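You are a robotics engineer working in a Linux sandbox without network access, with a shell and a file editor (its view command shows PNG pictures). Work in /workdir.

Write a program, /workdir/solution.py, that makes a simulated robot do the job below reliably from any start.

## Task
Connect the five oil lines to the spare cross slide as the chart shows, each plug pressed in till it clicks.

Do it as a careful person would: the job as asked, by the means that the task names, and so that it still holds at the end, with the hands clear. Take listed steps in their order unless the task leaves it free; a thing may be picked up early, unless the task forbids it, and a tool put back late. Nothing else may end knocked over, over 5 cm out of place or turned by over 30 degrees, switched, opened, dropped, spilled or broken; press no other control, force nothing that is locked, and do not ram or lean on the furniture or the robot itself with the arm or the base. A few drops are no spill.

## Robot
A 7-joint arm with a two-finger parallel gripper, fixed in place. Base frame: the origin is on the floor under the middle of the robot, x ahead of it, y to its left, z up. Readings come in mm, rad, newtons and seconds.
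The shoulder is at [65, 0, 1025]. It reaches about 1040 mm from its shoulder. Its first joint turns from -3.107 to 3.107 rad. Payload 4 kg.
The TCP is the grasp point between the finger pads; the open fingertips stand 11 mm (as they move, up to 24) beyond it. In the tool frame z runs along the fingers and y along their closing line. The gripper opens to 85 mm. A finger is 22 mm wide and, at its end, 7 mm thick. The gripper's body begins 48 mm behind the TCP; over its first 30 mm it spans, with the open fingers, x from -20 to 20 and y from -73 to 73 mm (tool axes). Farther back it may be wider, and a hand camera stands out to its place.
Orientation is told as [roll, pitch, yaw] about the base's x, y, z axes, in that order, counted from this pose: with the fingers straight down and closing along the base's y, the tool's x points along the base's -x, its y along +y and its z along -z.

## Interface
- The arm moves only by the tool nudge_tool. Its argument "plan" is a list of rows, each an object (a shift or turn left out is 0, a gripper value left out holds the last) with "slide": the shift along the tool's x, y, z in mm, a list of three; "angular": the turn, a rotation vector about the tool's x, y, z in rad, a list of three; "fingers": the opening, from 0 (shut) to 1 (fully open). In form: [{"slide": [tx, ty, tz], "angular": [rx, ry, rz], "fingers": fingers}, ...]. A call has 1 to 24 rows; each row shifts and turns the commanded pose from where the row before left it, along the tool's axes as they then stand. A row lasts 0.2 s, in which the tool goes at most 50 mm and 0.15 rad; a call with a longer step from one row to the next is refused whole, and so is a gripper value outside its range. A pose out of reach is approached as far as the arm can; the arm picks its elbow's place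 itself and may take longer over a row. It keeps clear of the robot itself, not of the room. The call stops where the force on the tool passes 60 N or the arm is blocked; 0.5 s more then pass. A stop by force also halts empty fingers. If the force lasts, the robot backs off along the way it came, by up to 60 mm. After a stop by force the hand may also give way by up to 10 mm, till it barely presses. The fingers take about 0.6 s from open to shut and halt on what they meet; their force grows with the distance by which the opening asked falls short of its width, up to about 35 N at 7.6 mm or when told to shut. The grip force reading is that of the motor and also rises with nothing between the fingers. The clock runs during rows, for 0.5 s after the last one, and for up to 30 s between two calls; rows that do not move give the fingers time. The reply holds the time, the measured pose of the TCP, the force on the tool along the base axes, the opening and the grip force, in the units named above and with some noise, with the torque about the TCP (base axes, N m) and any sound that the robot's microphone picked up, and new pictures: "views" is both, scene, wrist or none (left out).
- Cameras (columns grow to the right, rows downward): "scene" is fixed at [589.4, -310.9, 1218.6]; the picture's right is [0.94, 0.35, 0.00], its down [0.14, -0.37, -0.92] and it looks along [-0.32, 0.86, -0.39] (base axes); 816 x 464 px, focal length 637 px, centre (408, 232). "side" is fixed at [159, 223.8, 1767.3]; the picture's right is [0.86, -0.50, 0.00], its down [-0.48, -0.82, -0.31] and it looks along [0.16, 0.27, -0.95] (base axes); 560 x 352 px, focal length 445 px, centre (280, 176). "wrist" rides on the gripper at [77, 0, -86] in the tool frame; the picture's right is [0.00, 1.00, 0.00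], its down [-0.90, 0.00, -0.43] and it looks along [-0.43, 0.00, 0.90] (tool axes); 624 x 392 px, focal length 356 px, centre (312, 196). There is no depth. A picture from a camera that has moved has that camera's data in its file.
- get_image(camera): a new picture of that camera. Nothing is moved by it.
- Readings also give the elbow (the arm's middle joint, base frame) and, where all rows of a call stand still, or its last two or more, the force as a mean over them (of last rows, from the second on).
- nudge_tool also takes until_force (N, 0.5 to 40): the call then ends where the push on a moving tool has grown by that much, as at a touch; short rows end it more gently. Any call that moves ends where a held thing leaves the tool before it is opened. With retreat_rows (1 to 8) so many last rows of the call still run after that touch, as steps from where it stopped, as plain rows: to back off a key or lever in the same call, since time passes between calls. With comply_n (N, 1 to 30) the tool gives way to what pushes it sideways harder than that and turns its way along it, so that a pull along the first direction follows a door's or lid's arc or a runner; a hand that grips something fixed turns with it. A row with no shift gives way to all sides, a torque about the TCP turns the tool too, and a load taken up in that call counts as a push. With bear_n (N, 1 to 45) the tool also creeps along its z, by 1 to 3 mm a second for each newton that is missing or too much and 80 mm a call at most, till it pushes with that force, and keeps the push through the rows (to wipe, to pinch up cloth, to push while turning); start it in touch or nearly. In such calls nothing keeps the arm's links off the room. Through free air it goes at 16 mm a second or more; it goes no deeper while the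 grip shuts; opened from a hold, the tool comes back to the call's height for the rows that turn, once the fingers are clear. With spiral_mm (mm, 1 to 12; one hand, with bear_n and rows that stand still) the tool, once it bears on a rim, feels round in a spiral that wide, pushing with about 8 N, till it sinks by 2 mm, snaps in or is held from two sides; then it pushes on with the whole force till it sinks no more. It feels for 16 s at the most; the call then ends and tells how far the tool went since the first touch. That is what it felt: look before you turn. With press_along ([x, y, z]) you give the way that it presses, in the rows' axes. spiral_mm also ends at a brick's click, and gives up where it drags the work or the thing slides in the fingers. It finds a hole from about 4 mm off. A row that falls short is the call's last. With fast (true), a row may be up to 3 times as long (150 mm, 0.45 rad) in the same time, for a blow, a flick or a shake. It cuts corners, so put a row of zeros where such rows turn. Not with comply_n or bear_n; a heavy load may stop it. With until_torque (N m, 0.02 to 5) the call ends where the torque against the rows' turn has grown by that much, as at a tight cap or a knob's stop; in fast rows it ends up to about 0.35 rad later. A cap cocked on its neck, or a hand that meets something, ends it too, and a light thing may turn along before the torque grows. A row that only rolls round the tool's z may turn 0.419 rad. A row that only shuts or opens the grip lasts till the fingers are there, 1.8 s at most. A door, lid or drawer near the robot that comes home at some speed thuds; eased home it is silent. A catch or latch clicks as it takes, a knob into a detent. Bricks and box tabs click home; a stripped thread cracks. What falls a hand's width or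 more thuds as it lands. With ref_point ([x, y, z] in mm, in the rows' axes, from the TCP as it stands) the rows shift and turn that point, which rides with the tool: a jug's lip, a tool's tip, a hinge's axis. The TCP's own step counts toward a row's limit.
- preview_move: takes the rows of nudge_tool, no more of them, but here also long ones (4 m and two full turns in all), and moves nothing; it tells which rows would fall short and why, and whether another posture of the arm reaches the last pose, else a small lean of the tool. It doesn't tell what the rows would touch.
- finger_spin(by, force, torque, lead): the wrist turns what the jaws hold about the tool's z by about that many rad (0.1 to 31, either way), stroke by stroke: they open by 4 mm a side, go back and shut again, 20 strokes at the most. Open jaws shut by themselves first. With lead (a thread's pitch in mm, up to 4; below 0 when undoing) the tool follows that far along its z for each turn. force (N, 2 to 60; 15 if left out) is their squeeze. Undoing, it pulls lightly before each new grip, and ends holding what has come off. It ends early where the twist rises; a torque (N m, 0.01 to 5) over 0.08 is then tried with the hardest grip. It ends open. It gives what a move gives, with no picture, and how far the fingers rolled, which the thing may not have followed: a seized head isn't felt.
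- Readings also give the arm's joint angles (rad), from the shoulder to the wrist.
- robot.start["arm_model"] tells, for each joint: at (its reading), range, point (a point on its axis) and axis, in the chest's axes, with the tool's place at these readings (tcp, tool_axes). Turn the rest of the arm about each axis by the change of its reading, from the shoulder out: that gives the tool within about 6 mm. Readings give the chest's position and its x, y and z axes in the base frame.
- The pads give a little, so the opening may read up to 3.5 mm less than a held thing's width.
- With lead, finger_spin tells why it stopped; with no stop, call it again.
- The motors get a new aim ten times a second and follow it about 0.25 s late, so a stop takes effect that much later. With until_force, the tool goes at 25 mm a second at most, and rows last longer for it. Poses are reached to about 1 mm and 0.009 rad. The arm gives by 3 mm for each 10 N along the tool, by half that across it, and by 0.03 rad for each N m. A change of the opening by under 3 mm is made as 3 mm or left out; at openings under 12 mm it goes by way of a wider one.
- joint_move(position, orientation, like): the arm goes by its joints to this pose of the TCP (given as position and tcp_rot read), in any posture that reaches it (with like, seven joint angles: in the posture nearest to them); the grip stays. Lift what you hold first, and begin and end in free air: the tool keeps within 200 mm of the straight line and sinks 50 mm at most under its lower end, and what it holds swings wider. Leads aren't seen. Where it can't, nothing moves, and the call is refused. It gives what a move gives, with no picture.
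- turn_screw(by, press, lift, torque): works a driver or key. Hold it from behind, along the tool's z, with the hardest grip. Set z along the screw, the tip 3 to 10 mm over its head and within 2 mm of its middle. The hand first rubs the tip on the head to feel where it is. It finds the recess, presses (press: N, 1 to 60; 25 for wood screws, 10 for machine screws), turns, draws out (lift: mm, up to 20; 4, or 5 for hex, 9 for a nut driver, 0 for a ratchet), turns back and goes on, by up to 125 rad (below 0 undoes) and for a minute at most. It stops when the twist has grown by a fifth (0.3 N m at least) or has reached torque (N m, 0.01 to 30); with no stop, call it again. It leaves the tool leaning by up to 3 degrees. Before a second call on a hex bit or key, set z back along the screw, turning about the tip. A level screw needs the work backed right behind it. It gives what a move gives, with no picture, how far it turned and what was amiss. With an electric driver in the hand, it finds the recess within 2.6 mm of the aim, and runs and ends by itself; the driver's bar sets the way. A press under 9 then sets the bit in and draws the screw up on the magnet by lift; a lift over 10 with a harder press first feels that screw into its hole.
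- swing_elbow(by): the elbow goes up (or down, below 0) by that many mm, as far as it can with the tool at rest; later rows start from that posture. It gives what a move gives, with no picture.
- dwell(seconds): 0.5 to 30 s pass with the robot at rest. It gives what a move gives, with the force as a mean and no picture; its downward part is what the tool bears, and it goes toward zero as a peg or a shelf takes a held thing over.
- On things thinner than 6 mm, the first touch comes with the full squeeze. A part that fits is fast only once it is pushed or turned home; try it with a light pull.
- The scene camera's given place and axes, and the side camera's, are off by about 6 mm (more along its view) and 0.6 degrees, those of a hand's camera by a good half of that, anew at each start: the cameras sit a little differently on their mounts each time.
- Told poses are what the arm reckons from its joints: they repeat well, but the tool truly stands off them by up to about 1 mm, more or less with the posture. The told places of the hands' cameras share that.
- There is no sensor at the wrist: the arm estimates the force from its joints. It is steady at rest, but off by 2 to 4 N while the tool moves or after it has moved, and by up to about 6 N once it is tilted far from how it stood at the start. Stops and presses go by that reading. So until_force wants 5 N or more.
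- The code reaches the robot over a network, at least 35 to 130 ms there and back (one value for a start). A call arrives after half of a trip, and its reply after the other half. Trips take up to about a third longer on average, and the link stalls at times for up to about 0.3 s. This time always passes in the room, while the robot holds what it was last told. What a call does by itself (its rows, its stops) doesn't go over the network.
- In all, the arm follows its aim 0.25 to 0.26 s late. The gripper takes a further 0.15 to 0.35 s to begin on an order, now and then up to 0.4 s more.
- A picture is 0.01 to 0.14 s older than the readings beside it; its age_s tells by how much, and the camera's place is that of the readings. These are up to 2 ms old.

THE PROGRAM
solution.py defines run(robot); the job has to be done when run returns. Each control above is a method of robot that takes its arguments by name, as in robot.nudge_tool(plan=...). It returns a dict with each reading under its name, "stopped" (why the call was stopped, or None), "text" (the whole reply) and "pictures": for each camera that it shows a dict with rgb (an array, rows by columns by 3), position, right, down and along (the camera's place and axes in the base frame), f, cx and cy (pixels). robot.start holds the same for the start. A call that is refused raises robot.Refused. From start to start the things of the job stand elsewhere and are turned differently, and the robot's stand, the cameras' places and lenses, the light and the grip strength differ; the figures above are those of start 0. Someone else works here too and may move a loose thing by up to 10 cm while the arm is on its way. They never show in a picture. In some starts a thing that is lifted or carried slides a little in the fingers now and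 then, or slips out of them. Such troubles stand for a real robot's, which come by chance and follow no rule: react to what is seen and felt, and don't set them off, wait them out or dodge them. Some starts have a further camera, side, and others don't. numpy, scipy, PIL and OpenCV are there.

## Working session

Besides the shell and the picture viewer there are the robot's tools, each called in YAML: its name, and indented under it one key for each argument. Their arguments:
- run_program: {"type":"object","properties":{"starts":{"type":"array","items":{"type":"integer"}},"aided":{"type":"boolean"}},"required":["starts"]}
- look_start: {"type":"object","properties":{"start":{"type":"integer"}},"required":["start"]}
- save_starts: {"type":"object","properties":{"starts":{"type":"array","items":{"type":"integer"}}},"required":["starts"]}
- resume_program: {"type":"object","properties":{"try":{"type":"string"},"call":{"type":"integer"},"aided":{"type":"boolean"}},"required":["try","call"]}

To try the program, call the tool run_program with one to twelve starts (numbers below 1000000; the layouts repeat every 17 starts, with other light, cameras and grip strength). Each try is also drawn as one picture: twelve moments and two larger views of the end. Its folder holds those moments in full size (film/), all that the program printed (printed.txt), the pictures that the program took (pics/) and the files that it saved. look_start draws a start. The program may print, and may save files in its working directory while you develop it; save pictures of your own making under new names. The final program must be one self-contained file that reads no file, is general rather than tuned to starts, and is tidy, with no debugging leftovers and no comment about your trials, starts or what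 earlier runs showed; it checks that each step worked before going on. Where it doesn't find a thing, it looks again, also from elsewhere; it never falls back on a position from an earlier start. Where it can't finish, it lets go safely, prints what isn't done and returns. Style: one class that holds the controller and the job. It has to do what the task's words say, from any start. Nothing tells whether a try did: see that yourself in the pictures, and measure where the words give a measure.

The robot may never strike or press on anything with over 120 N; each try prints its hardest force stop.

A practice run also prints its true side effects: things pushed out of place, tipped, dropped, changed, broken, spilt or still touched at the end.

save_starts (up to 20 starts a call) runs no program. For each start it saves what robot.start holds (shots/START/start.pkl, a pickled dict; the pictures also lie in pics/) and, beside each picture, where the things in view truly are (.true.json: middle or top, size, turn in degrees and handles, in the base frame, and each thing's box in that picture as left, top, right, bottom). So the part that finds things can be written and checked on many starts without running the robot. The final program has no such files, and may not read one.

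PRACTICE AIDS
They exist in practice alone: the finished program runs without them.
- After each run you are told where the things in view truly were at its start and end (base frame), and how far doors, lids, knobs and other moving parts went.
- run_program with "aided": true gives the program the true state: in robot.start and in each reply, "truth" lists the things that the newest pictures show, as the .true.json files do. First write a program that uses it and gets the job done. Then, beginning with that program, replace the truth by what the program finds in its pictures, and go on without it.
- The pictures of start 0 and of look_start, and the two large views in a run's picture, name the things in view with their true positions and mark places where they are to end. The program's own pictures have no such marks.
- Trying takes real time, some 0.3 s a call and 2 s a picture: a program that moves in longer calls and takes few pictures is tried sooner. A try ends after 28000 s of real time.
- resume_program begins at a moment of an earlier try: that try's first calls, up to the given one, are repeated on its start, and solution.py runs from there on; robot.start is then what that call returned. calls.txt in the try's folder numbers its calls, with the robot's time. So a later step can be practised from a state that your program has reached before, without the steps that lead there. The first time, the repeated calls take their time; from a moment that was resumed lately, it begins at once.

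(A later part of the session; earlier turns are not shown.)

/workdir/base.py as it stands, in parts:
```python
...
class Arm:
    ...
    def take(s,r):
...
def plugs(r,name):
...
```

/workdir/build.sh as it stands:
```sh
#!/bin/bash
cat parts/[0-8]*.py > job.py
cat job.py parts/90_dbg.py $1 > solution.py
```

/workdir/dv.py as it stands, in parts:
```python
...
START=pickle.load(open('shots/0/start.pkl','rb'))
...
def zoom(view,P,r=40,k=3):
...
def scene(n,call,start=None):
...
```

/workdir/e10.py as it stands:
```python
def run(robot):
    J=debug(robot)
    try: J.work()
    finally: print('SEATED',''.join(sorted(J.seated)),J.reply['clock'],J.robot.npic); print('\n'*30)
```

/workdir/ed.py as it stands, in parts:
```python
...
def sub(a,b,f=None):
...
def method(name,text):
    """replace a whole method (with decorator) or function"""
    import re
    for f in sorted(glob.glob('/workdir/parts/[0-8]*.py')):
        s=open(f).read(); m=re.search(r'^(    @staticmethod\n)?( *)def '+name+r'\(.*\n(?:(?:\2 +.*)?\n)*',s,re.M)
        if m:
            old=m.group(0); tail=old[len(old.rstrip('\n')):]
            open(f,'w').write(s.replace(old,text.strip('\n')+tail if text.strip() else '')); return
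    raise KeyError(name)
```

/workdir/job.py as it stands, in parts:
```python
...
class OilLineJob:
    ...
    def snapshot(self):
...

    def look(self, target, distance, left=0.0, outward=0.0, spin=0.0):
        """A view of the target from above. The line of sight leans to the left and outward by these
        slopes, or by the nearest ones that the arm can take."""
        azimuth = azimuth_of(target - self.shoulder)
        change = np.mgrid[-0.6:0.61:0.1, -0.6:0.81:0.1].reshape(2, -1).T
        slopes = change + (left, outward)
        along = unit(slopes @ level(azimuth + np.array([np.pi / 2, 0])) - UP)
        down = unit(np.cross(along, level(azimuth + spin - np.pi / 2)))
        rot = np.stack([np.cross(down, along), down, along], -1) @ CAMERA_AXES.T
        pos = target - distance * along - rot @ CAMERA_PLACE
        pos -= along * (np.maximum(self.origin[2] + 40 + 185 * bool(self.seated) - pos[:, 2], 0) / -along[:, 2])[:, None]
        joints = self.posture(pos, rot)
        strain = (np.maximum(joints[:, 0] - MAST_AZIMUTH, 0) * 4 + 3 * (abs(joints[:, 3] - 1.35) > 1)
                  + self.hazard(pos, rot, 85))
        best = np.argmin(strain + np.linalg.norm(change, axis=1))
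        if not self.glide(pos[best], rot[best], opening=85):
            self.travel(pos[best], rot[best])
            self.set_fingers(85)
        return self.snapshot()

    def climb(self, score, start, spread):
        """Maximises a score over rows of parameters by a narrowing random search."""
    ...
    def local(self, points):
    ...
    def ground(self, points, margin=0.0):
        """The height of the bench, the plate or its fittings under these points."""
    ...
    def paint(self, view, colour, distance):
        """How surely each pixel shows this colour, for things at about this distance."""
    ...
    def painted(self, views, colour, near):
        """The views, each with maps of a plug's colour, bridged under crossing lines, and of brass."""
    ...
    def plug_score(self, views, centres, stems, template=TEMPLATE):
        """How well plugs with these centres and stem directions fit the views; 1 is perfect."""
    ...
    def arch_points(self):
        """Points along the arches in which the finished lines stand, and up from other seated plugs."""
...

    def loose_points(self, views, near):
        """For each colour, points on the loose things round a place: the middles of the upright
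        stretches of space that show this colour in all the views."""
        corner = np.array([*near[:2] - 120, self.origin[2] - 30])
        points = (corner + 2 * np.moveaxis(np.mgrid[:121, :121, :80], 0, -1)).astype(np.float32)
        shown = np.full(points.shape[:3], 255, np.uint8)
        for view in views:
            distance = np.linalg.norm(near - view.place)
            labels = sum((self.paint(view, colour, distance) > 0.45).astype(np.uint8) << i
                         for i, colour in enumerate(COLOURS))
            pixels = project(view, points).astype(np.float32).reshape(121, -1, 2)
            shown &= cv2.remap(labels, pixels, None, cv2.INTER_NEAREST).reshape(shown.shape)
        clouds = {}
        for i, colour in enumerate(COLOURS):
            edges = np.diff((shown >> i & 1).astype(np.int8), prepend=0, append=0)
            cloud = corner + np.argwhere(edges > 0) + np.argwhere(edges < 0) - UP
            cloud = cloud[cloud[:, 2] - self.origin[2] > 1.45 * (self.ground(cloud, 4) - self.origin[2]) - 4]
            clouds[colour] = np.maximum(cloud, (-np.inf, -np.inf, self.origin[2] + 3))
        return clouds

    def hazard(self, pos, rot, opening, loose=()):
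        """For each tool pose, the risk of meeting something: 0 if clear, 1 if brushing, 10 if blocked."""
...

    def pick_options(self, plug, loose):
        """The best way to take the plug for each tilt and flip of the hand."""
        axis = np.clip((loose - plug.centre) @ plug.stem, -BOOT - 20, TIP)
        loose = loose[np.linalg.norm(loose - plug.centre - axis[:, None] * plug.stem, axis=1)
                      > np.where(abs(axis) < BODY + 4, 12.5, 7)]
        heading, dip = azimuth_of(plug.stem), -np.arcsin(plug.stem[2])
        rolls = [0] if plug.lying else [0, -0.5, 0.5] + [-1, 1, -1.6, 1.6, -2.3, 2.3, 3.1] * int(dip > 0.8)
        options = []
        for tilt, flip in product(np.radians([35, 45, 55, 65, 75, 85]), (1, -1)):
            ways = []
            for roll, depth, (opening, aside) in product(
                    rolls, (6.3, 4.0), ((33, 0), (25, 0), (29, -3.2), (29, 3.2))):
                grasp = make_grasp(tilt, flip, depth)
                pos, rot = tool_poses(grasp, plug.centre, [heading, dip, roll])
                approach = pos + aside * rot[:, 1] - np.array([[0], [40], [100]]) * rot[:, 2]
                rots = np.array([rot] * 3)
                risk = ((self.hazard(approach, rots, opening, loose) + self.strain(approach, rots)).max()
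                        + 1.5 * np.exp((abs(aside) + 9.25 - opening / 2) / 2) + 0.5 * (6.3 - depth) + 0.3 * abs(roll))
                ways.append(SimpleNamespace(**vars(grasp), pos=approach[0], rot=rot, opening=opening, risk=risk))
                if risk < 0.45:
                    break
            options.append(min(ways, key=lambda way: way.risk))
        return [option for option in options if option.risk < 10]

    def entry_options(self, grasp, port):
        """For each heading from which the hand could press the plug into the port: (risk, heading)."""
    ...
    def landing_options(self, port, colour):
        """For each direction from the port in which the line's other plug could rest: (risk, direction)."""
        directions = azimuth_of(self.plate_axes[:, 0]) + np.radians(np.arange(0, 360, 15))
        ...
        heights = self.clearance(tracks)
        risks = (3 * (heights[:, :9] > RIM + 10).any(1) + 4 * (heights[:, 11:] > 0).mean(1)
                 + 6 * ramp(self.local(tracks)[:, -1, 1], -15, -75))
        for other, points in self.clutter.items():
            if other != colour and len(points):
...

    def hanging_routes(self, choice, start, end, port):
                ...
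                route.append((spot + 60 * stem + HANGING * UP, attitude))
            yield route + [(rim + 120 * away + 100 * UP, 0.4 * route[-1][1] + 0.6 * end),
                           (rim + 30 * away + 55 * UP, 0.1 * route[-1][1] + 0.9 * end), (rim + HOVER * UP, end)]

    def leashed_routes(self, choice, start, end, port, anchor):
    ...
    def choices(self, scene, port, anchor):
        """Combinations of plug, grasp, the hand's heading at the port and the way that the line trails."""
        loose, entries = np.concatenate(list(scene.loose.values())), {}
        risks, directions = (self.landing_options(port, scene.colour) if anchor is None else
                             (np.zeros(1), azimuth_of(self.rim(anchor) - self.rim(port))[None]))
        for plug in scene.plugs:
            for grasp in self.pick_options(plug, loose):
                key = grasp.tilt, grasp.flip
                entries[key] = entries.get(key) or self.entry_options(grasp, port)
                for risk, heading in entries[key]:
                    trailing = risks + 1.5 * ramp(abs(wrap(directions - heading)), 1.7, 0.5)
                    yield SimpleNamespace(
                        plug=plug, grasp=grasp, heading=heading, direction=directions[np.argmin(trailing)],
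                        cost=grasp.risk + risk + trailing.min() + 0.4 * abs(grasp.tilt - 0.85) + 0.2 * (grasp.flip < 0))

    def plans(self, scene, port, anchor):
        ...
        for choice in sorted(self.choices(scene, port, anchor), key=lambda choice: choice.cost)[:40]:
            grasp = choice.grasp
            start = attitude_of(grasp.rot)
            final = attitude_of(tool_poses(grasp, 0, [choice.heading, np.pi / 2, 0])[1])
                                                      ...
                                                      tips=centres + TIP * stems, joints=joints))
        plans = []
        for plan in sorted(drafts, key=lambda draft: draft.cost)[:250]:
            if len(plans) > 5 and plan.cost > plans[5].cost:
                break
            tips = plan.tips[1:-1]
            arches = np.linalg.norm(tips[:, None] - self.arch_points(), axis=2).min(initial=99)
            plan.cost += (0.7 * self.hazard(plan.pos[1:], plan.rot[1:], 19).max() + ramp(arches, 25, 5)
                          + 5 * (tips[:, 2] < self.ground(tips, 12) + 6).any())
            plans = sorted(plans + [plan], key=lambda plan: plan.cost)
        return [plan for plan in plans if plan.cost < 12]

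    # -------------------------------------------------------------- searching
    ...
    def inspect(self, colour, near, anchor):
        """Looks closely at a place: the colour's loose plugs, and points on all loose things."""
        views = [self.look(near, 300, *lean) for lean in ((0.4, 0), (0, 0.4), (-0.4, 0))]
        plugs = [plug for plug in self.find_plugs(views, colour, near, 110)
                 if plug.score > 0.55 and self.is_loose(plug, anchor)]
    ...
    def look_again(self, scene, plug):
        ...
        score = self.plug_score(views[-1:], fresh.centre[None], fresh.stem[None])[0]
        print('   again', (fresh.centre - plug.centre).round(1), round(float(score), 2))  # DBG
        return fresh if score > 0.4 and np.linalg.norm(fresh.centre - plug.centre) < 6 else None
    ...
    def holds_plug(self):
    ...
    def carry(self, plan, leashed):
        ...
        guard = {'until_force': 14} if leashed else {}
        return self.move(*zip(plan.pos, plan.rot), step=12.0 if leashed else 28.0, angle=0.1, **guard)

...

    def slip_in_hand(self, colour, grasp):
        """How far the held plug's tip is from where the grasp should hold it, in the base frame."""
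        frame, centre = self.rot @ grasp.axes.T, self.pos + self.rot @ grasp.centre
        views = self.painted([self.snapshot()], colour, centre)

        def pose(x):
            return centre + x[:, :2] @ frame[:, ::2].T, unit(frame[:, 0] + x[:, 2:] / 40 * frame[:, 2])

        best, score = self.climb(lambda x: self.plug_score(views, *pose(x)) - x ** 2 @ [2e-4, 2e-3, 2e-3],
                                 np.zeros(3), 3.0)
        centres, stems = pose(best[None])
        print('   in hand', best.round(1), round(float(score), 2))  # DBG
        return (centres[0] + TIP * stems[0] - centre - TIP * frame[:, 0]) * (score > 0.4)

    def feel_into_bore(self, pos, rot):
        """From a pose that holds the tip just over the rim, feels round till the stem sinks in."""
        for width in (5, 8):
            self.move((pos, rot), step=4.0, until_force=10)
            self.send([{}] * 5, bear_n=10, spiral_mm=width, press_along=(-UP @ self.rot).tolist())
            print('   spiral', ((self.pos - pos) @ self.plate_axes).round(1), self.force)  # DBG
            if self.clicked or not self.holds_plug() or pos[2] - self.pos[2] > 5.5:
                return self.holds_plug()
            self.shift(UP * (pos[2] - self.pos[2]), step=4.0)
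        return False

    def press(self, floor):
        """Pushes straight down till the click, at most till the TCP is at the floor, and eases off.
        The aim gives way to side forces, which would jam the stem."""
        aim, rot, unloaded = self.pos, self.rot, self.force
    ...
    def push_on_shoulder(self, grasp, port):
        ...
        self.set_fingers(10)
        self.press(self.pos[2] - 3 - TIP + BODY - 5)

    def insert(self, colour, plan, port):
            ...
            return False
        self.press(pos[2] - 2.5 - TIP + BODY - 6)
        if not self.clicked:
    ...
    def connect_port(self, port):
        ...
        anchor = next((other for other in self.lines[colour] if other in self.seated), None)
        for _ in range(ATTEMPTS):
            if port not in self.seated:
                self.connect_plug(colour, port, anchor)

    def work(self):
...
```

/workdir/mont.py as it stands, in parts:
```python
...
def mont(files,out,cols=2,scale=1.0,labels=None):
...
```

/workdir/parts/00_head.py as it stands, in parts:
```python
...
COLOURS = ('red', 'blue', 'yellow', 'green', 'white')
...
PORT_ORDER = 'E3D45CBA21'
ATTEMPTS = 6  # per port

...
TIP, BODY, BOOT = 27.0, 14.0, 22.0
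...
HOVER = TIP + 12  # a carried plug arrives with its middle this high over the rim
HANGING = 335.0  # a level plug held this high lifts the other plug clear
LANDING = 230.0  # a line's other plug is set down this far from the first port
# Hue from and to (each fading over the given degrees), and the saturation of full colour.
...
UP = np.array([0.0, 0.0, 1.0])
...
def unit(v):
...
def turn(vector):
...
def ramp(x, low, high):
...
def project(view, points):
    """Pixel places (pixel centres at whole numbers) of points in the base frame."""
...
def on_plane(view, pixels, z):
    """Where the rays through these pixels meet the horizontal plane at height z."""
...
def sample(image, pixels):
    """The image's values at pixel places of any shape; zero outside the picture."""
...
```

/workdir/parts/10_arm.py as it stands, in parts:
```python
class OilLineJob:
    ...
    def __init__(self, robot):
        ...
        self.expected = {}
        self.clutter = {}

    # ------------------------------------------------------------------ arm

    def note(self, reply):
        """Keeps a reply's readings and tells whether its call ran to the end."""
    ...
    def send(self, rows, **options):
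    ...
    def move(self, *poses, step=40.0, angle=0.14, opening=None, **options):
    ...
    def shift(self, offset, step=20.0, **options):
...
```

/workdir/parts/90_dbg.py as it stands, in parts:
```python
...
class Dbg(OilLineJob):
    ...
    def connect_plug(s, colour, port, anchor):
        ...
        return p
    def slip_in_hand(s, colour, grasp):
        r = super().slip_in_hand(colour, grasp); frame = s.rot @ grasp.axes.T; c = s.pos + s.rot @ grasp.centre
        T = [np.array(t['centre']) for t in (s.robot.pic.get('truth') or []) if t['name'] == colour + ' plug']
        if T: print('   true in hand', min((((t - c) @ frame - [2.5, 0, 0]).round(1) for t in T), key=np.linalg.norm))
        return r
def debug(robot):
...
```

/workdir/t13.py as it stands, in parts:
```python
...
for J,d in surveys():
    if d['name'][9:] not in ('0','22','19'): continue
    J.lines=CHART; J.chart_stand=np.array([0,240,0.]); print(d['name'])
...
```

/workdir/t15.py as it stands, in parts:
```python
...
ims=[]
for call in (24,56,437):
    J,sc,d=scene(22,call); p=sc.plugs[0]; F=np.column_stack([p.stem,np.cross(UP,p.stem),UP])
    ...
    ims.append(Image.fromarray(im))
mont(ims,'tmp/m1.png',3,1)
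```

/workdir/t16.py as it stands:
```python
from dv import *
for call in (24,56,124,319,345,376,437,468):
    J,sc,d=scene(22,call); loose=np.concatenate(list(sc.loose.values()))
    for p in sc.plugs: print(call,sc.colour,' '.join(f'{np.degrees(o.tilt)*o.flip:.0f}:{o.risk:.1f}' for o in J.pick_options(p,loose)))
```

resume_program:
  try: "runs/022_start0"
  call: 116
  aided: true

```text
start 0: the program ran to its end; ended at 275 s after 80 calls; force stops 0; side effects: none; picture: runs/023_start0/film.png
truly, at the start (base frame, mm): red oil line middle [562.0, 384.0, 743.0]; red plug middle [600.0, 473.0, 748.0], turned -35.0 degrees; red plug middle [633.0, 450.0, 748.0], turned -35.0 degrees; blue oil line middle [251.0, 707.0, 743.0]; blue plug middle [325.0, 769.0, 748.0], turned -62.0 degrees; blue plug middle [344.0, 734.0, 748.0], turned -62.0 degrees; yellow oil line middle [421.0, 263.0, 743.0]; yellow plug middle [495.0, 325.0, 748.0], turned -62.0 degrees; yellow plug middle [513.0, 290.0, 748.0], turned -62.0 degrees; green oil line middle [44.0, 646.0, 743.0]; green plug middle [61.0, 742.0, 748.0], turned -22.0 degrees; green plug middle [98.0, 727.0, 748.0], turned -22.0 degrees; white oil line middle [149.0, 749.0, 743.0]; white plug middle [204.0, 832.0, 748.0], turned -57.0 degrees; white plug middle [226.0, 798.0, 748.0], turned -57.0 degrees
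truly, at the end (base frame, mm): red oil line middle [556.0, 388.0, 743.0]; red plug middle [603.0, 469.0, 748.0], turned -42.0 degrees; red plug middle [620.0, 459.0, 748.0], turned -35.0 degrees; blue oil line middle [251.0, 707.0, 743.0]; blue plug middle [325.0, 769.0, 748.0], turned -62.0 degrees; blue plug middle [344.0, 734.0, 748.0], turned -62.0 degrees; yellow oil line middle [525.0, 494.0, 782.0]; yellow plug middle [487.0, 452.0, 801.0], turned 123.0 degrees; yellow plug middle [622.0, 419.0, 750.0], turned 58.0 degrees; green oil line middle [523.0, 453.0, 809.0]; green plug middle [604.0, 506.0, 750.0], turned 117.0 degrees; green plug middle [493.0, 517.0, 804.0], turned 87.0 degrees; white oil line middle [148.0, 748.0, 743.0]; white plug middle [204.0, 832.0, 748.0], turned -55.0 degrees; white plug middle [225.0, 797.0, 748.0], turned -56.0 degrees; oil line chart middle [590.0, 713.0, 873.0], turned -44.0 degrees
 8.] h115 d0 s0.85 true [-411.  -16.    8.] [-375.   -0.    8.]
   again [-0.   0.4  0. ] 0.94
  16 pick ok #0 cost 8.5 risk 5.2 tilt 45/1 head -165 trail 15 spin 83 top 401 open 18.5
[-365.  -26.  198.] [-421.  -17.   11.] [-374.  -14.  179.]
[-357.  -43.  400.] [-356. -121.   92.] [-369.  -33.  382.]
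[-162.   37.  388.] [-91.  16.  83.] [-167.   50.  369.]
[ 36. 117. 373.] [ 99. 114.  82.] [ 36. 132. 354.]
[233. 199. 355.] [158. 169. 110.] [238. 216. 339.]
[154. 151. 164.] [153. 199.  14.] [168. 160. 147.]
[ 34. 125. 100.] [139. 201.  10.] [ 51. 130.  85.]
   in hand [2.2 1.2 1. ] 0.8
   true in hand [ 0.3 -0.5  0.8]
   spiral [ -1.6   0.8 -11.2] [ 0.9  0.9 -0.5]
       [0.  0.  2.5] 10.3 [-0.2 -0.4  3.2]
       [0.  0.3 4.9] 10.2 [-0.9 -1.1  6.1]
       [0.1 0.5 7. ] 9.8 [-1.2 -1.4  8.1]
       [0.1 0.7 8.7] 9.0 [-1.4  0.   9.9]
       [ 0.5  1.  10.7] 8.5 [-1.   0.  12.6]
       [ 0.5  1.  12.6] 7.9 [-1.6 -0.3 14.9]
       [ 0.7  1.  14.3] 7.1 [-2.5 -1.7 17. ]
       [ 1.   1.3 16.6] 6.9 [-2.1 -0.9 20.2]
       [ 1.6  1.8 18.6] 6.4 [-2.5 -1.5 22.5]
       [ 2.1  1.9 20.8] 6.1 [-3.  -2.3 25.4]
       [ 2.4  2.3 23.1] 5.9 [-2.5 -1.7 28.4]
       [ 2.8  2.2 25.2] 5.5 [-1.1 -1.7 30.8]
       [ 3.8  2.2 26.3] 4.1 [-0.2 -2.  32.1]
       [ 3.8  2.3 28.3] 3.6 [-0.2 -1.3 33.9]
       [ 4.   2.5 30.3] 3.1 [-1.2 -2.4 37.4]
       [ 4.2  2.9 32.3] 2.6 [-2.  -3.3 40. ]
       [ 4.3  3.3 34.1] 1.9 [-1.1 -1.5 41.5]
       [ 4.5  3.6 36.3] 1.6 [-1.8 -2.3 44.2]
       [ 4.9  3.9 38.6] 1.4 [-2.6 -3.2 46.8]
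       [ 5.2  4.4 40.9] 1.2 [-2.1 -2.7 49.4]
   ! 54 nudge_tool  stopped in row 1: the arm was blocked; the commanded pose is now the m  [476.2, 526.4, 813.3] [-1.2, -0.5, 1.9] 
       [0. 0. 0.] 1.5 [-1.2 -0.5  1.9]
   press False 1.5 [-1.2 -0.5  1.9] [ 0.9  0.9 -0.5] [0. 0. 0.]
       [-0.2 -0.2 -1.1] 17.4 [ 1.6  1.3 -0.7]
       [-0.4 -0.1 -0.4] 15.6 [ 1.2  0.9 -1.4]
       [-0.   0.3 -0.6] 12.9 [-0.1  1.  -1.2]
       [-0.3  0.3 -0.5] 10.5 [ 1.   0.8 -2.4]
       [-0.5 -0.4 -0.3] 8.2 [0.  1.6 0.4]
       [-0.5 -0.4  2.2] 8.2 [-0.3  0.8  3.1]
       [-0.5 -0.3  4.6] 8.1 [-1.   0.   5.7]
       [-0.3 -0.1  7.1] 8.1 [-1.8 -1.   9.6]
       [-0.1  0.3  9.5] 8.0 [-2.4 -1.5 12.2]
       [ 0.1  0.5 12. ] 8.0 [-1.5 -1.6 15.9]
       [ 0.   0.5 14.3] 7.8 [-1.9 -1.2 17.9]
       [ 0.2  0.9 16.8] 7.8 [-2.2 -2.8 20.4]
       [ 0.4  1.1 18.9] 7.4 [-3.6 -2.5 23.2]
       [ 0.8  1.6 20.5] 6.5 [-4.5 -2.5 25.9]
   press True 6.5 [-4.5 -2.5 25.9] [-0.3  0.8 -1.3] [ 0.8  1.6 20.5]
```

```bash
cd /workdir && sed -n '145,152p' runs/023_start0/calls.txt; wc -l runs/023_start0/calls.txt; cat > e12.py <<'EOF'
def run(robot):
    J=debug(robot); J.note(robot.dwell(seconds=.5)); np.set_printoptions(precision=2)
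    U=turn(-np.pi/4*UP); p0,r0,f0,t0=J.pos,J.rot,J.force,np.array(J.reply['wrist_torque']); print(J.pos,J.joints)
    aim=J.rot
    for k in range(16):
        err=Rotation.from_matrix(J.rot@r0.T).as_rotvec()
        step=np.clip(0.12*(J.force-f0),-.8,.8)*(1,1,0)-2.5*UP; w=-err*GAIN
        J.send([{'slide':(step@aim).tolist(),'angular':(w@aim).tolist()}]); aim=turn(w)@aim
        print((J.pos-p0)@U,(J.force-f0)@U,(np.array(J.reply['wrist_torque'])-t0)@U,Rotation.from_matrix(J.rot@r0.T).as_rotvec()@U*57)
        if J.clicked: print('CLICK'); break
GAIN=0.8
EOF
./build.sh e12.py
```

```text
145 226.9 s nudge_tool
146 227.0 s get_image
147 229.4 s nudge_tool
148 229.4 s get_image
149 231.2 s nudge_tool
150 231.3 s get_image
151 231.4 s get_image
152 232.5 s nudge_tool
196 runs/023_start0/calls.txt
```

```bash
cd /workdir && sed -n '153,155p' runs/023_start0/calls.txt
```

```text
153 235.4 s nudge_tool
154 236.2 s nudge_tool
155 237.0 s nudge_tool
```

resume_program:
  try: "runs/023_start0"
  call: 153

```text
start 0: the program ran to its end; ended at 259 s after 9 calls; force stops 0; side effects: ol green line d is still touched; ol yellow line is still touched; picture: runs/024_start0/film.png
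truly, at the start (base frame, mm): red oil line middle [562.0, 384.0, 743.0]; red plug middle [600.0, 473.0, 748.0], turned -35.0 degrees; red plug middle [633.0, 450.0, 748.0], turned -35.0 degrees; blue oil line middle [251.0, 707.0, 743.0]; blue plug middle [325.0, 769.0, 748.0], turned -62.0 degrees; blue plug middle [344.0, 734.0, 748.0], turned -62.0 degrees; yellow oil line middle [421.0, 263.0, 743.0]; yellow plug middle [495.0, 325.0, 748.0], turned -62.0 degrees; yellow plug middle [513.0, 290.0, 748.0], turned -62.0 degrees; green oil line middle [44.0, 646.0, 743.0]; green plug middle [61.0, 742.0, 748.0], turned -22.0 degrees; green plug middle [98.0, 727.0, 748.0], turned -22.0 degrees; white oil line middle [149.0, 749.0, 743.0]; white plug middle [204.0, 832.0, 748.0], turned -57.0 degrees; white plug middle [226.0, 798.0, 748.0], turned -57.0 degrees
truly, at the end (base frame, mm): red oil line middle [559.0, 386.0, 743.0]; red plug middle [599.0, 474.0, 748.0], turned -34.0 degrees; red plug middle [614.0, 461.0, 748.0], turned -27.0 degrees; blue oil line middle [251.0, 707.0, 743.0]; blue plug middle [325.0, 769.0, 748.0], turned -62.0 degrees; blue plug middle [344.0, 734.0, 748.0], turned -62.0 degrees; yellow oil line middle [527.0, 498.0, 786.0]; yellow plug middle [487.0, 452.0, 801.0], turned 123.0 degrees; yellow plug middle [633.0, 435.0, 752.0], turned 77.0 degrees; green oil line middle [553.0, 436.0, 816.0]; green plug middle [668.0, 411.0, 748.0], turned 89.0 degrees; green plug middle [493.0, 518.0, 801.0], turned 85.0 degrees; white oil line middle [148.0, 748.0, 743.0]; white plug middle [204.0, 832.0, 748.0], turned -54.0 degrees; white plug middle [224.0, 797.0, 748.0], turned -55.0 degrees; oil line chart middle [590.0, 713.0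, 873.0], turned -44.0 degrees
[476.7 525.7 820.2] [ 1.02  1.28 -0.66  0.85  1.38  1.6   0.99]
[-0.07  0.07 -0.1 ] [-0.57 -2.26  3.  ] [-0.1  -0.03 -0.03] [-0.06 -0.08 -0.08]
[-0.14 -0.   -0.1 ] [-0.21 -1.77  5.4 ] [-0.08 -0.07  0.  ] [ 0.13 -0.14 -0.09]
[-0.35  0.07 -1.3 ] [ 0.71 -1.84  7.7 ] [-0.13 -0.06 -0.09] [ 0.21 -0.29 -0.16]
[-0.35  0.35 -1.5 ] [ 0.99 -2.69  9.9 ] [-0.13 -0.11 -0.09] [ 0.08 -0.27 -0.11]
[ 0.    0.28 -1.7 ] [ 0.42 -1.84 12.4 ] [-0.13 -0.25 -0.1 ] [0.12 0.28 0.15]
[-0.14  0.14 -2.2 ] [-0.   -3.11 15.9 ] [-0.13 -0.21  0.01] [ 0.12 -0.26  0.15]
[-0.21  0.35 -2.7 ] [ 0.07 -3.32 18.6 ] [-0.15 -0.23 -0.04] [ 0.07 -0.22 -0.28]
[-0.14  0.28 -3.8 ] [ 0.07 -3.18 18.3 ] [-0.16 -0.59 -0.03] [0.28 0.03 0.12]
CLICK
```

```bash
cd /workdir && sed -i 's/for call in (24,56,437)/for call in (124,56,437)/' t15.py && python3 - <<'EOF'
exec(open('/workdir/t15.py').read().replace("mont(ims,'tmp/m1.png',3,1)",""))
J,sc,d=scene(22,124); ims+=[zoom(v,sc.plugs[0].centre,100,2) for v in sc.views]; print([unit(v.place-sc.plugs[0].centre) for v in sc.views])
mont(ims,'tmp/m1.png',3,1)
EOF
```

```text
{'red': 0, 'blue': 46, 'yellow': 17, 'green': 570, 'white': 459}
{'red': 510, 'blue': 0, 'yellow': 483, 'green': 0, 'white': 9}
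{'red': 16, 'blue': 666, 'yellow': 0, 'green': 0, 'white': 4233}
[array([ 0.45, -0.06,  0.89]), array([ 0.08, -0.41,  0.91]), array([ 0.1 , -0.05,  0.99])]
```

View /workdir/tmp/m1.png

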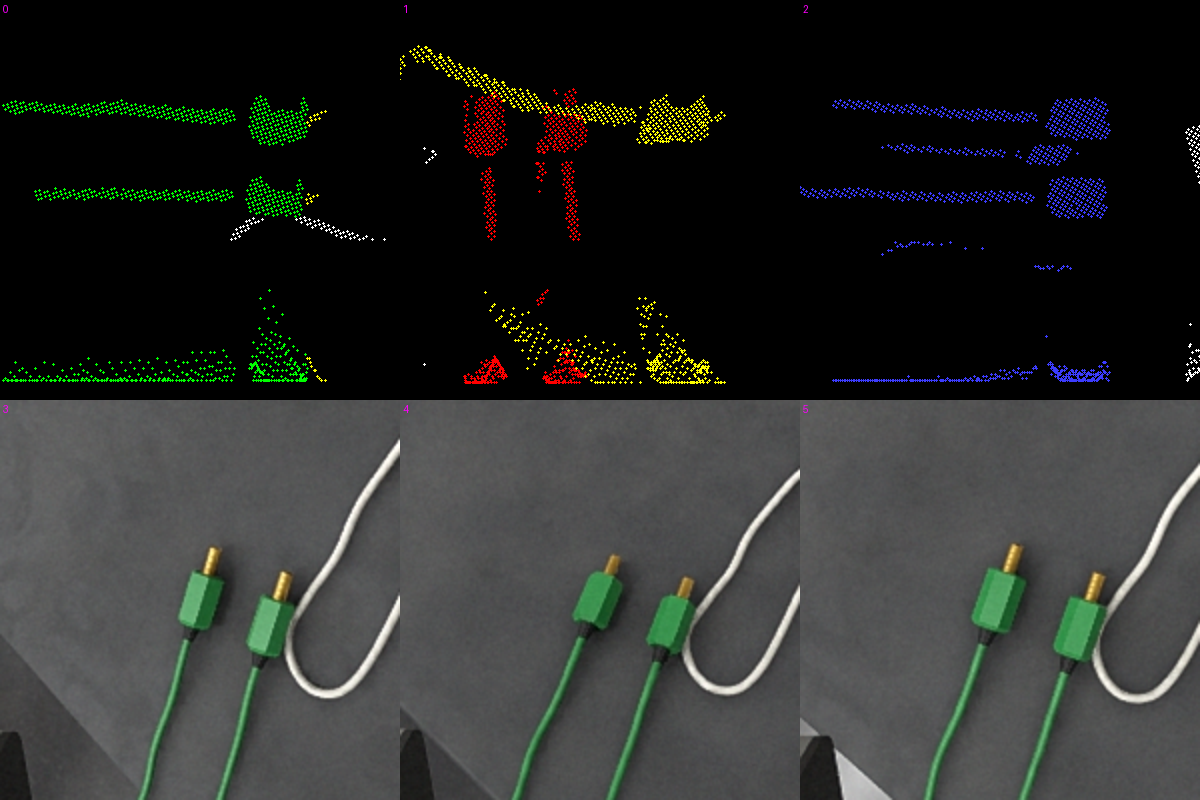

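```bash
cd /workdir && python3 - <<'EOF'
from ed import *
method('loose_points','''
    def loose_points(self, views, near):
        """For each colour, points on the loose things round a place: along each line of sight to that
        colour, the lowest point that shows it in the other views too."""
        heights = self.origin[2] + np.arange(3, 130, 2.0)
        clouds = {}
        for colour in COLOURS:
            masks = [(self.paint(view, colour, np.linalg.norm(near - view.place)) > 0.45).astype(np.uint8)
                     for view in views]
            cloud = [np.zeros((0, 3))]
            for view, mask in zip(views, masks):
                rays = on_plane(view, 3 * np.argwhere(mask[::3, ::3])[:, None, ::-1], heights[:, None])
                rays = rays[np.linalg.norm(rays[:, 10] - near, axis=1) < 150]
                if len(rays):
                    agreed = np.min([sample(other_mask, project(other, rays))
                                     for other, other_mask in zip(views, masks)], 0)
                    cloud.append(rays[np.arange(len(rays)), agreed.argmax(1)][agreed.any(1)])
            cloud = np.concatenate(cloud)
            clouds[colour] = cloud[cloud[:, 2] - self.origin[2] > 1.1 * (self.ground(cloud, 4) - self.origin[2])]
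        return clouds
''')
sub('''    def pick_options(self, plug, loose):
        """The best way to take the plug for each tilt and flip of the hand."""
        axis = np.clip((loose - plug.centre) @ plug.stem, -BOOT - 20, TIP)
        loose = loose[np.linalg.norm(loose - plug.centre - axis[:, None] * plug.stem, axis=1)
                      > np.where(abs(axis) < BODY + 4, 12.5, 7)]
''','''    @staticmethod
    def beside(scene, plug):
        """The scene's loose points but those of this plug and of the first bit of its line."""
        kept = []
        for colour, points in scene.loose.items():
            along = np.clip((points - plug.centre) @ plug.stem, -BOOT - 20, TIP)
            gap = np.linalg.norm(points - plug.centre - along[:, None] * plug.stem, axis=1)
            kept.append(points[gap > 7 + (colour == scene.colour) * np.where(abs(along) < BODY + 6, 10, 3)])
        return np.concatenate(kept)

    def pick_options(self, plug, loose):
        """The best way to take the plug for each tilt and flip of the hand."""
''')
sub("        loose, entries = np.concatenate(list(scene.loose.values())), {}\n","        entries = {}\n")
sub("for grasp in self.pick_options(plug, loose):","for grasp in self.pick_options(plug, self.beside(scene, plug)):")
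sub('''    def look(self, target, distance, left=0.0, outward=0.0, spin=0.0):
        """A view of the target from above. The line of sight leans to the left and outward by these
        slopes, or by the nearest ones that the arm can take."""''','''    def look(self, target, distance, left=0.0, outward=0.0, spin=0.0, unlike=()):
        """A view of the target from above. The line of sight leans to the left and outward by these
        slopes, or by the nearest ones that the arm can take and that are unlike the given views'."""''')
sub('''        best = np.argmin(strain + np.linalg.norm(change, axis=1))''','''        for view in unlike:
            strain += 2 * ramp(np.linalg.norm(along - view.axes[:, 2], axis=1), 0.5, 0.1)
        best = np.argmin(strain + np.linalg.norm(change, axis=1))''')
sub('''        views = [self.look(near, 300, *lean) for lean in ((0.4, 0), (0, 0.4), (-0.4, 0))]
''','''        views = []
        for lean in ((0.45, 0), (0, 0.5), (-0.45, 0)):
            views.append(self.look(near, 300, *lean, unlike=views))
''')
sub("pick_options(p,loose)","pick_options(p,J.beside(sc,p))",'t16.py')
EOF
./build.sh e10.py; python3 t15.py; python3 t16.py
```

```text
{'red': 0, 'blue': 164, 'yellow': 16, 'green': 774, 'white': 579}
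{'red': 734, 'blue': 0, 'yellow': 521, 'green': 0, 'white': 18}
{'red': 36, 'blue': 901, 'yellow': 0, 'green': 0, 'white': 2143}
24 yellow 55:0.5 -55:0.5 65:0.6 -65:0.6 75:0.7 -75:0.7 85:1.0 -85:1.0
24 yellow 55:1.6 -55:1.6 65:1.8 -65:1.8 75:1.1 -75:1.1 85:0.7 -85:0.7
56 yellow 35:2.2 45:0.5 -45:1.3 55:0.1 -55:0.8 65:0.1 -65:0.6
124 green 35:0.4 45:0.4 -45:0.4 55:0.4 -55:0.4 65:0.4 -65:0.4 75:0.4 -75:0.4 85:0.5 -85:0.5
124 green 35:0.4 45:0.5 -45:0.5 55:0.6 -55:0.6 65:0.8 -65:0.8 75:1.7 -75:1.7 85:2.2 -85:2.2
319 white 35:0.5 45:0.5 -45:0.5 55:0.4 -55:0.4
319 white 35:0.5 45:0.5 -45:0.5 55:0.5 -55:0.5 65:0.7 -65:0.7
345 white 35:4.9 45:1.9 -45:1.9 55:1.9 -55:1.9 65:1.2 -65:1.1 75:0.4 -75:1.5 85:0.4 -85:1.5
376 red 45:3.1 -45:3.1 55:2.7 -55:2.7 65:2.4 -65:2.4 75:2.5 -75:2.5 85:2.5 -85:2.5
376 red 
437 blue 35:4.9 45:1.7 -45:1.7 55:0.8 -55:0.8 65:0.5 -65:0.5
437 blue 35:2.1 45:1.7 -45:1.7 55:0.7 -55:0.7 65:0.4 -65:0.4 75:0.4 -75:0.4
468 blue 35:1.1 -35:1.1 45:0.1 -45:0.8 55:0.0 -55:0.8 65:1.4 -65:2.0
```

```bash
cd /workdir && python3 - <<'EOF'
from ed import *
sub("LANDING = 230.0","LANDING = 300.0")
sub('''            yield route + [(rim + 120 * away + 100 * UP, 0.4 * route[-1][1] + 0.6 * end),
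                           (rim + 30 * away + 55 * UP, 0.1 * route[-1][1] + 0.9 * end), (rim + HOVER * UP, end)]
''','''            yield route + [(rim + distance * away + height * UP, attitude + share * (end - attitude))
                           for distance, height, share in ((LANDING - 20, 140, 0.15), (120, 75, 0.6),
                                                           (30, 50, 0.9), (0, HOVER, 1))]
''')
sub("4 * (heights[:, 11:] > 0).mean(1)","6 * (heights[:, 11:] > 0).mean(1)")
sub("+ 6 * ramp(self.local(tracks)[:, -1, 1], -15, -75))","+ 6 * ramp(self.local(tracks)[:, -1, 1], -15, -100))")
sub("step=12.0 if leashed else 28.0","step=12.0 if leashed else 22.0")
sub('''        plans = []
        for plan in sorted(drafts, key=lambda draft: draft.cost)[:250]:
            if len(plans) > 5 and plan.cost > plans[5].cost:
                break
            tips = plan.tips[1:-1]
            arches = np.linalg.norm(tips[:, None] - self.arch_points(), axis=2).min(initial=99)
            plan.cost += (0.7 * self.hazard(plan.pos[1:], plan.rot[1:], 19).max() + ramp(arches, 25, 5)
                          + 5 * (tips[:, 2] < self.ground(tips, 12) + 6).any())
            plans = sorted(plans + [plan], key=lambda plan: plan.cost)
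        return [plan for plan in plans if plan.cost < 12]
''','''        best = {}
        for plan in sorted(drafts, key=lambda draft: draft.cost)[:400]:
            kind = id(plan.grasp), plan.spin > 0
            limit = best[kind].cost if kind in best else 12
            if plan.cost < limit:
                tips = plan.tips[1:-1]
                arches = np.linalg.norm(tips[:, None] - self.arch_points(), axis=2).min(initial=99)
                plan.cost += (0.7 * self.hazard(plan.pos[1:], plan.rot[1:], 19).max() + ramp(arches, 25, 5)
                              + 5 * (tips[:, 2] < self.ground(tips, 12) + 6).any())
                if plan.cost < limit:
                    best[kind] = plan
        return sorted(best.values(), key=lambda plan: plan.cost)
''')
sub("[:40]:\n            grasp = choice.grasp","[:60]:\n            grasp = choice.grasp")
sub('''                entries[key] = entries.get(key) or self.entry_options(grasp, port)
''','''                entries[key] = entries.get(key) or self.entry_options(grasp, port)
                habit = 0.4 * abs(grasp.tilt - 0.85) + 0.2 * (grasp.flip < 0) + self.random.uniform(0, self.failures)
''')
sub("cost=grasp.risk + risk + trailing.min() + 0.4 * abs(grasp.tilt - 0.85) + 0.2 * (grasp.flip < 0))","cost=grasp.risk + risk + trailing.min() + habit)")
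sub("        self.clutter = {}\n","        self.clutter = {}\n        self.failures = 0\n")
sub("        for _ in range(ATTEMPTS):\n            if port not in self.seated:\n                self.connect_plug(colour, port, anchor)\n",
"        for self.failures in range(ATTEMPTS):\n            self.connect_plug(colour, port, anchor)\n            if port in self.seated:\n                return\n        raise RuntimeError(f'the {colour} plug would not go into port {port}')\n")
sub("ATTEMPTS = 6","ATTEMPTS = 3")
method('slip_in_hand','''
    def slip_in_hand(self, colour, grasp):
        """How far the held plug's tip is from where the grasp should hold it, in the base frame."""
        frame, centre = self.rot @ grasp.axes.T, self.pos + self.rot @ grasp.centre
        views = self.painted([self.snapshot()], colour, centre)

        def pose(x):
            return centre + x[:, :2] @ frame[:, ::2].T, unit(frame[:, 0] + x[:, 2:] / 40 * frame[:, 2])

        def fit(x):
            return self.plug_score(views, *pose(x)) - x ** 2 @ [4e-4, 3e-3, 3e-3]

        slides = np.arange(-12, 15)[:, None] * np.array([1.0, 0, 0])
        best, score = self.climb(fit, slides[np.argmax(fit(slides))], 1.5)
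        centres, stems = pose(best[None])
        print('   in hand', best.round(1), round(float(score), 2), end='')  # DBG
        return (centres[0] + TIP * stems[0] - centre - TIP * frame[:, 0]) * (score > 0.3)
''')
method('feel_into_bore','''
    def feel_into_bore(self, pos, rot):
        """From a pose that holds the tip just over the rim, feels round till the stem sinks in."""
        for width in (5, 8):
            self.move((pos, rot), step=4.0, until_force=10)
            self.send([{}] * 5, bear_n=10, spiral_mm=width, press_along=(-UP @ self.rot).tolist())
            went = self.pos - pos
            print('   spiral', (went @ self.plate_axes).round(1), 'sank' in self.reply['text'], end='')  # DBG
            held = 'sank' in self.reply['text'] or np.hypot(*went[:2]) < 0.7 * width
            if self.clicked or not self.holds_plug() or (held and went[2] < -4):
                return self.holds_plug()
            self.shift(-went * UP, step=4.0)
        return False
''')
method('press','''
    def press(self, floor, force):
        """Pushes straight down till the click, at most to this height of the TCP and with this force,
        and eases off. The aim gives way to side forces, which would jam the stem."""
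        aim, rot, unloaded = self.pos, self.rot, self.force
        while not self.clicked and self.pos[2] > floor and self.force[2] - unloaded[2] < force:
            step = np.clip(0.12 * (self.force - unloaded), -0.8, 0.8) * (1, 1, 0) - 3 * UP
            if not self.send([{'slide': (step @ rot).tolist()}]):
                return
            aim = aim + step
        print('   press', self.clicked, round(self.pos[2] - floor, 1), self.force - unloaded, round((self.pos - aim)[2]))  # DBG
        self.send([{'slide': ((self.pos - aim) @ rot / 3).tolist()}] * 3)
''')
sub("self.press(pos[2] - 2.5 - TIP + BODY - 6)","self.press(pos[2] - 2.5 - TIP + BODY - 6, 36)")
sub("self.press(self.pos[2] - 3 - TIP + BODY - 5)","self.press(self.pos[2] - 3 - TIP + BODY - 5, 52)")
sub("print('   again', (fresh.centre - plug.centre).round(1), round(float(score), 2))  # DBG","if score < 0.7 or np.linalg.norm(fresh.centre - plug.centre) > 2: print('   again', (fresh.centre - plug.centre).round(1), round(float(score), 2))  # DBG")
sub("print('   true in hand', min((((t - c) @ frame - [2.5, 0, 0]).round(1) for t in T), key=np.linalg.norm))","print(' true', min((((t - c) @ frame - [2.5, 0, 0]).round(1) for t in T), key=np.linalg.norm), end='')")
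sub("J.robot.npic); print('\\n'*30)","J.robot.npic); print(' '*3000)",'e10.py')
EOF
./build.sh e10.py; sed -i "s/('0','22','19')/('0',)/" t13.py; python3 t13.py; cat > log.sh <<'EOF'
#!/bin/bash
# log.sh RUN [START]
for d in $(ls -d /workdir/runs/$(printf %03d $1)_start${2:-*}); do echo "== $d"; grep -v '^ *$' $d/printed.txt | sed 's/  */ /g; s/\. / /g; s/\.\]/]/g; s/\[ /[/g' | cut -c1-${W:-190}; done
EOF
chmod +x log.sh
```

```text
013_start0
yellow E 20 cost 2.8 risk 0.3 tilt 65/1 head -60 trail 30 spin -133 top 344 1.0s
yellow 3 7 cost 1.5 risk 0.3 tilt 55/1 head -135 trail 40 spin -165 top 188 3.2s
green D 14 cost 3.6 risk 0.3 tilt 45/1 head -165 trail 0 spin 82 top 392 2.9s
green 4 7 cost 1.2 risk 0.3 tilt 65/1 head -15 trail 83 spin -15 top 140 1.4s
white 5 9 cost 3.2 risk 0.3 tilt 35/1 head -60 trail 45 spin -138 top 349 2.2s
white C 8 cost 2.9 risk 1.0 tilt 65/1 head -165 trail -48 spin 150 top 242 2.0s
red B 11 cost 3.8 risk 0.3 tilt 45/1 head -120 trail 165 spin 140 top 359 2.3s
red 1 5 cost 1.0 risk 0.3 tilt 55/1 head -165 trail 81 spin 30 top 141 1.1s
blue A 30 cost 3.2 risk 0.3 tilt 65/1 head -135 trail 150 spin 152 top 367 1.4s
blue 2 2 cost 8.1 risk 2.3 tilt 45/1 head -90 trail 127 spin -240 top 243 0.9s
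```

run_program:
  starts: [0,19]
  aided: true

```text
start 0: the program crashed; ended at 570 s after 312 calls; force stops 0; side effects: none; picture: runs/025_start0/film.png
truly, at the start (base frame, mm): red oil line middle [562.0, 384.0, 743.0]; red plug middle [600.0, 473.0, 748.0], turned -35.0 degrees; red plug middle [633.0, 450.0, 748.0], turned -35.0 degrees; blue oil line middle [251.0, 707.0, 743.0]; blue plug middle [325.0, 769.0, 748.0], turned -62.0 degrees; blue plug middle [344.0, 734.0, 748.0], turned -62.0 degrees; yellow oil line middle [421.0, 263.0, 743.0]; yellow plug middle [495.0, 325.0, 748.0], turned -62.0 degrees; yellow plug middle [513.0, 290.0, 748.0], turned -62.0 degrees; green oil line middle [44.0, 646.0, 743.0]; green plug middle [61.0, 742.0, 748.0], turned -22.0 degrees; green plug middle [98.0, 727.0, 748.0], turned -22.0 degrees; white oil line middle [149.0, 749.0, 743.0]; white plug middle [204.0, 832.0, 748.0], turned -57.0 degrees; white plug middle [226.0, 798.0, 748.0], turned -57.0 degrees
truly, at the end (base frame, mm): red oil line middle [561.0, 385.0, 743.0]; red plug middle [600.0, 473.0, 748.0], turned -35.0 degrees; red plug middle [629.0, 454.0, 748.0], turned -33.0 degrees; blue oil line middle [251.0, 707.0, 743.0]; blue plug middle [325.0, 769.0, 748.0], turned -62.0 degrees; blue plug middle [344.0, 734.0, 748.0], turned -62.0 degrees; yellow oil line middle [426.0, 490.0, 852.0]; yellow plug middle [487.0, 452.0, 801.0], turned 129.0 degrees; yellow plug middle [363.0, 463.0, 801.0], turned -30.0 degrees; green oil line middle [442.0, 447.0, 821.0]; green plug middle [492.0, 517.0, 801.0], turned 89.0 degrees; green plug middle [389.0, 437.0, 801.0], turned -153.0 degrees; white oil line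 middle [531.0, 445.0, 797.0]; white plug middle [677.0, 446.0, 750.0], turned 33.0 degrees; white plug middle [415.0, 412.0, 804.0], turned -167.0 degrees; oil line chart middle [590.0, 713.0, 873.0], turned -44.0 degrees
                                                                                                                                                                                                                                                                                                                                                                                                                                                                                                                                                                                                                                                                                                                                                                                                                                                                                                                                                                                                                                                                                                                                                                                                                                                                                                                                                                                                                                                                                                                                                                                                                                                                                                                                                                                                                                                                                                                                                                        
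Traceback (most recent call last):
  File "solution.py", line 1173, in run
    try: J.work()
         ~~~~~~^^
  File "solution.py", line 1128, in work
    self.connect_port(port)
    ~~~~~~~~~~~~~~~~~^^^^^^
  File "solution.py", line 1121, in connect_port
    raise RuntimeError(f'the {colour} plug would not go into port {port}')
RuntimeError: the white plug would not go into port 5

start 19: the program crashed; ended at 699 s after 391 calls; force stops 0; side effects: none; picture: runs/025_start19/film.png
truly, at the start (base frame, mm): red oil line middle [760.0, -10.0, 743.0]; red plug middle [761.0, 86.0, 748.0], turned -13.0 degrees; red plug middle [800.0, 77.0, 748.0], turned -13.0 degrees; blue oil line middle [347.0, 473.0, 743.0]; blue plug middle [423.0, 532.0, 748.0], turned -64.0 degrees; blue plug middle [441.0, 497.0, 748.0], turned -64.0 degrees; yellow oil line middle [575.0, 117.0, 743.0]; yellow plug middle [654.0, 173.0, 748.0], turned -67.0 degrees; yellow plug middle [670.0, 136.0, 748.0], turned -67.0 degrees; green oil line middle [422.0, 589.0, 743.0]; green plug middle [438.0, 678.0, 748.0], turned -9.0 degrees; green plug middle [477.0, 672.0, 748.0], turned -9.0 degrees; white oil line middle [227.0, 539.0, 743.0]; white plug middle [305.0, 597.0, 748.0], turned -65.0 degrees; white plug middle [322.0, 561.0, 748.0], turned -65.0 degrees
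truly, at the end (base frame, mm): red oil line middle [557.0, 493.0, 780.0]; red plug middle [561.0, 450.0, 801.0], turned 134.0 degrees; red plug middle [486.0, 616.0, 749.0], turned -62.0 degrees; blue oil line middle [524.0, 522.0, 789.0]; blue plug middle [495.0, 445.0, 801.0], turned 151.0 degrees; blue plug middle [469.0, 654.0, 750.0], turned 20.0 degrees; yellow oil line middle [565.0, 349.0, 818.0]; yellow plug middle [505.0, 321.0, 801.0], turned -105.0 degrees; yellow plug middle [628.0, 311.0, 801.0], turned -165.0 degrees; green oil line middle [563.0, 319.0, 823.0]; green plug middle [633.0, 376.0, 801.0], turned 63.0 degrees; green plug middle [531.0, 296.0, 803.0], turned 154.0 degrees; white oil line middle [514.0, 329.0, 839.0]; white plug middle [562.0, 377.0, 804.0], turned 66.0 degrees; white plug middle [556.0, 270.0, 801.0], turned -174.0 degrees; oil line chart middle [744.0, 547.0, 873.0], turned -26.0 degrees
                                                                                                                                                                                                                                                                                                                                                                                                                                                                                                                                                                                                                                                                                                                                                                                                                                                                                                                                                                                                                                                                                                                                                                                                                                                                                                                                                                                                                                                                                                         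                                                                                                                                                                                                                                                                                                                                                                                                                                                                
Traceback (most recent call last):
  File "solution.py", line 1173, in run
    try: J.work()
         ~~~~~~^^
  File "solution.py", line 1128, in work
    self.connect_port(port)
    ~~~~~~~~~~~~~~~~~^^^^^^
  File "solution.py", line 1121, in connect_port
    raise RuntimeError(f'the {colour} plug would not go into port {port}')
RuntimeError: the blue plug would not go into port 2
```

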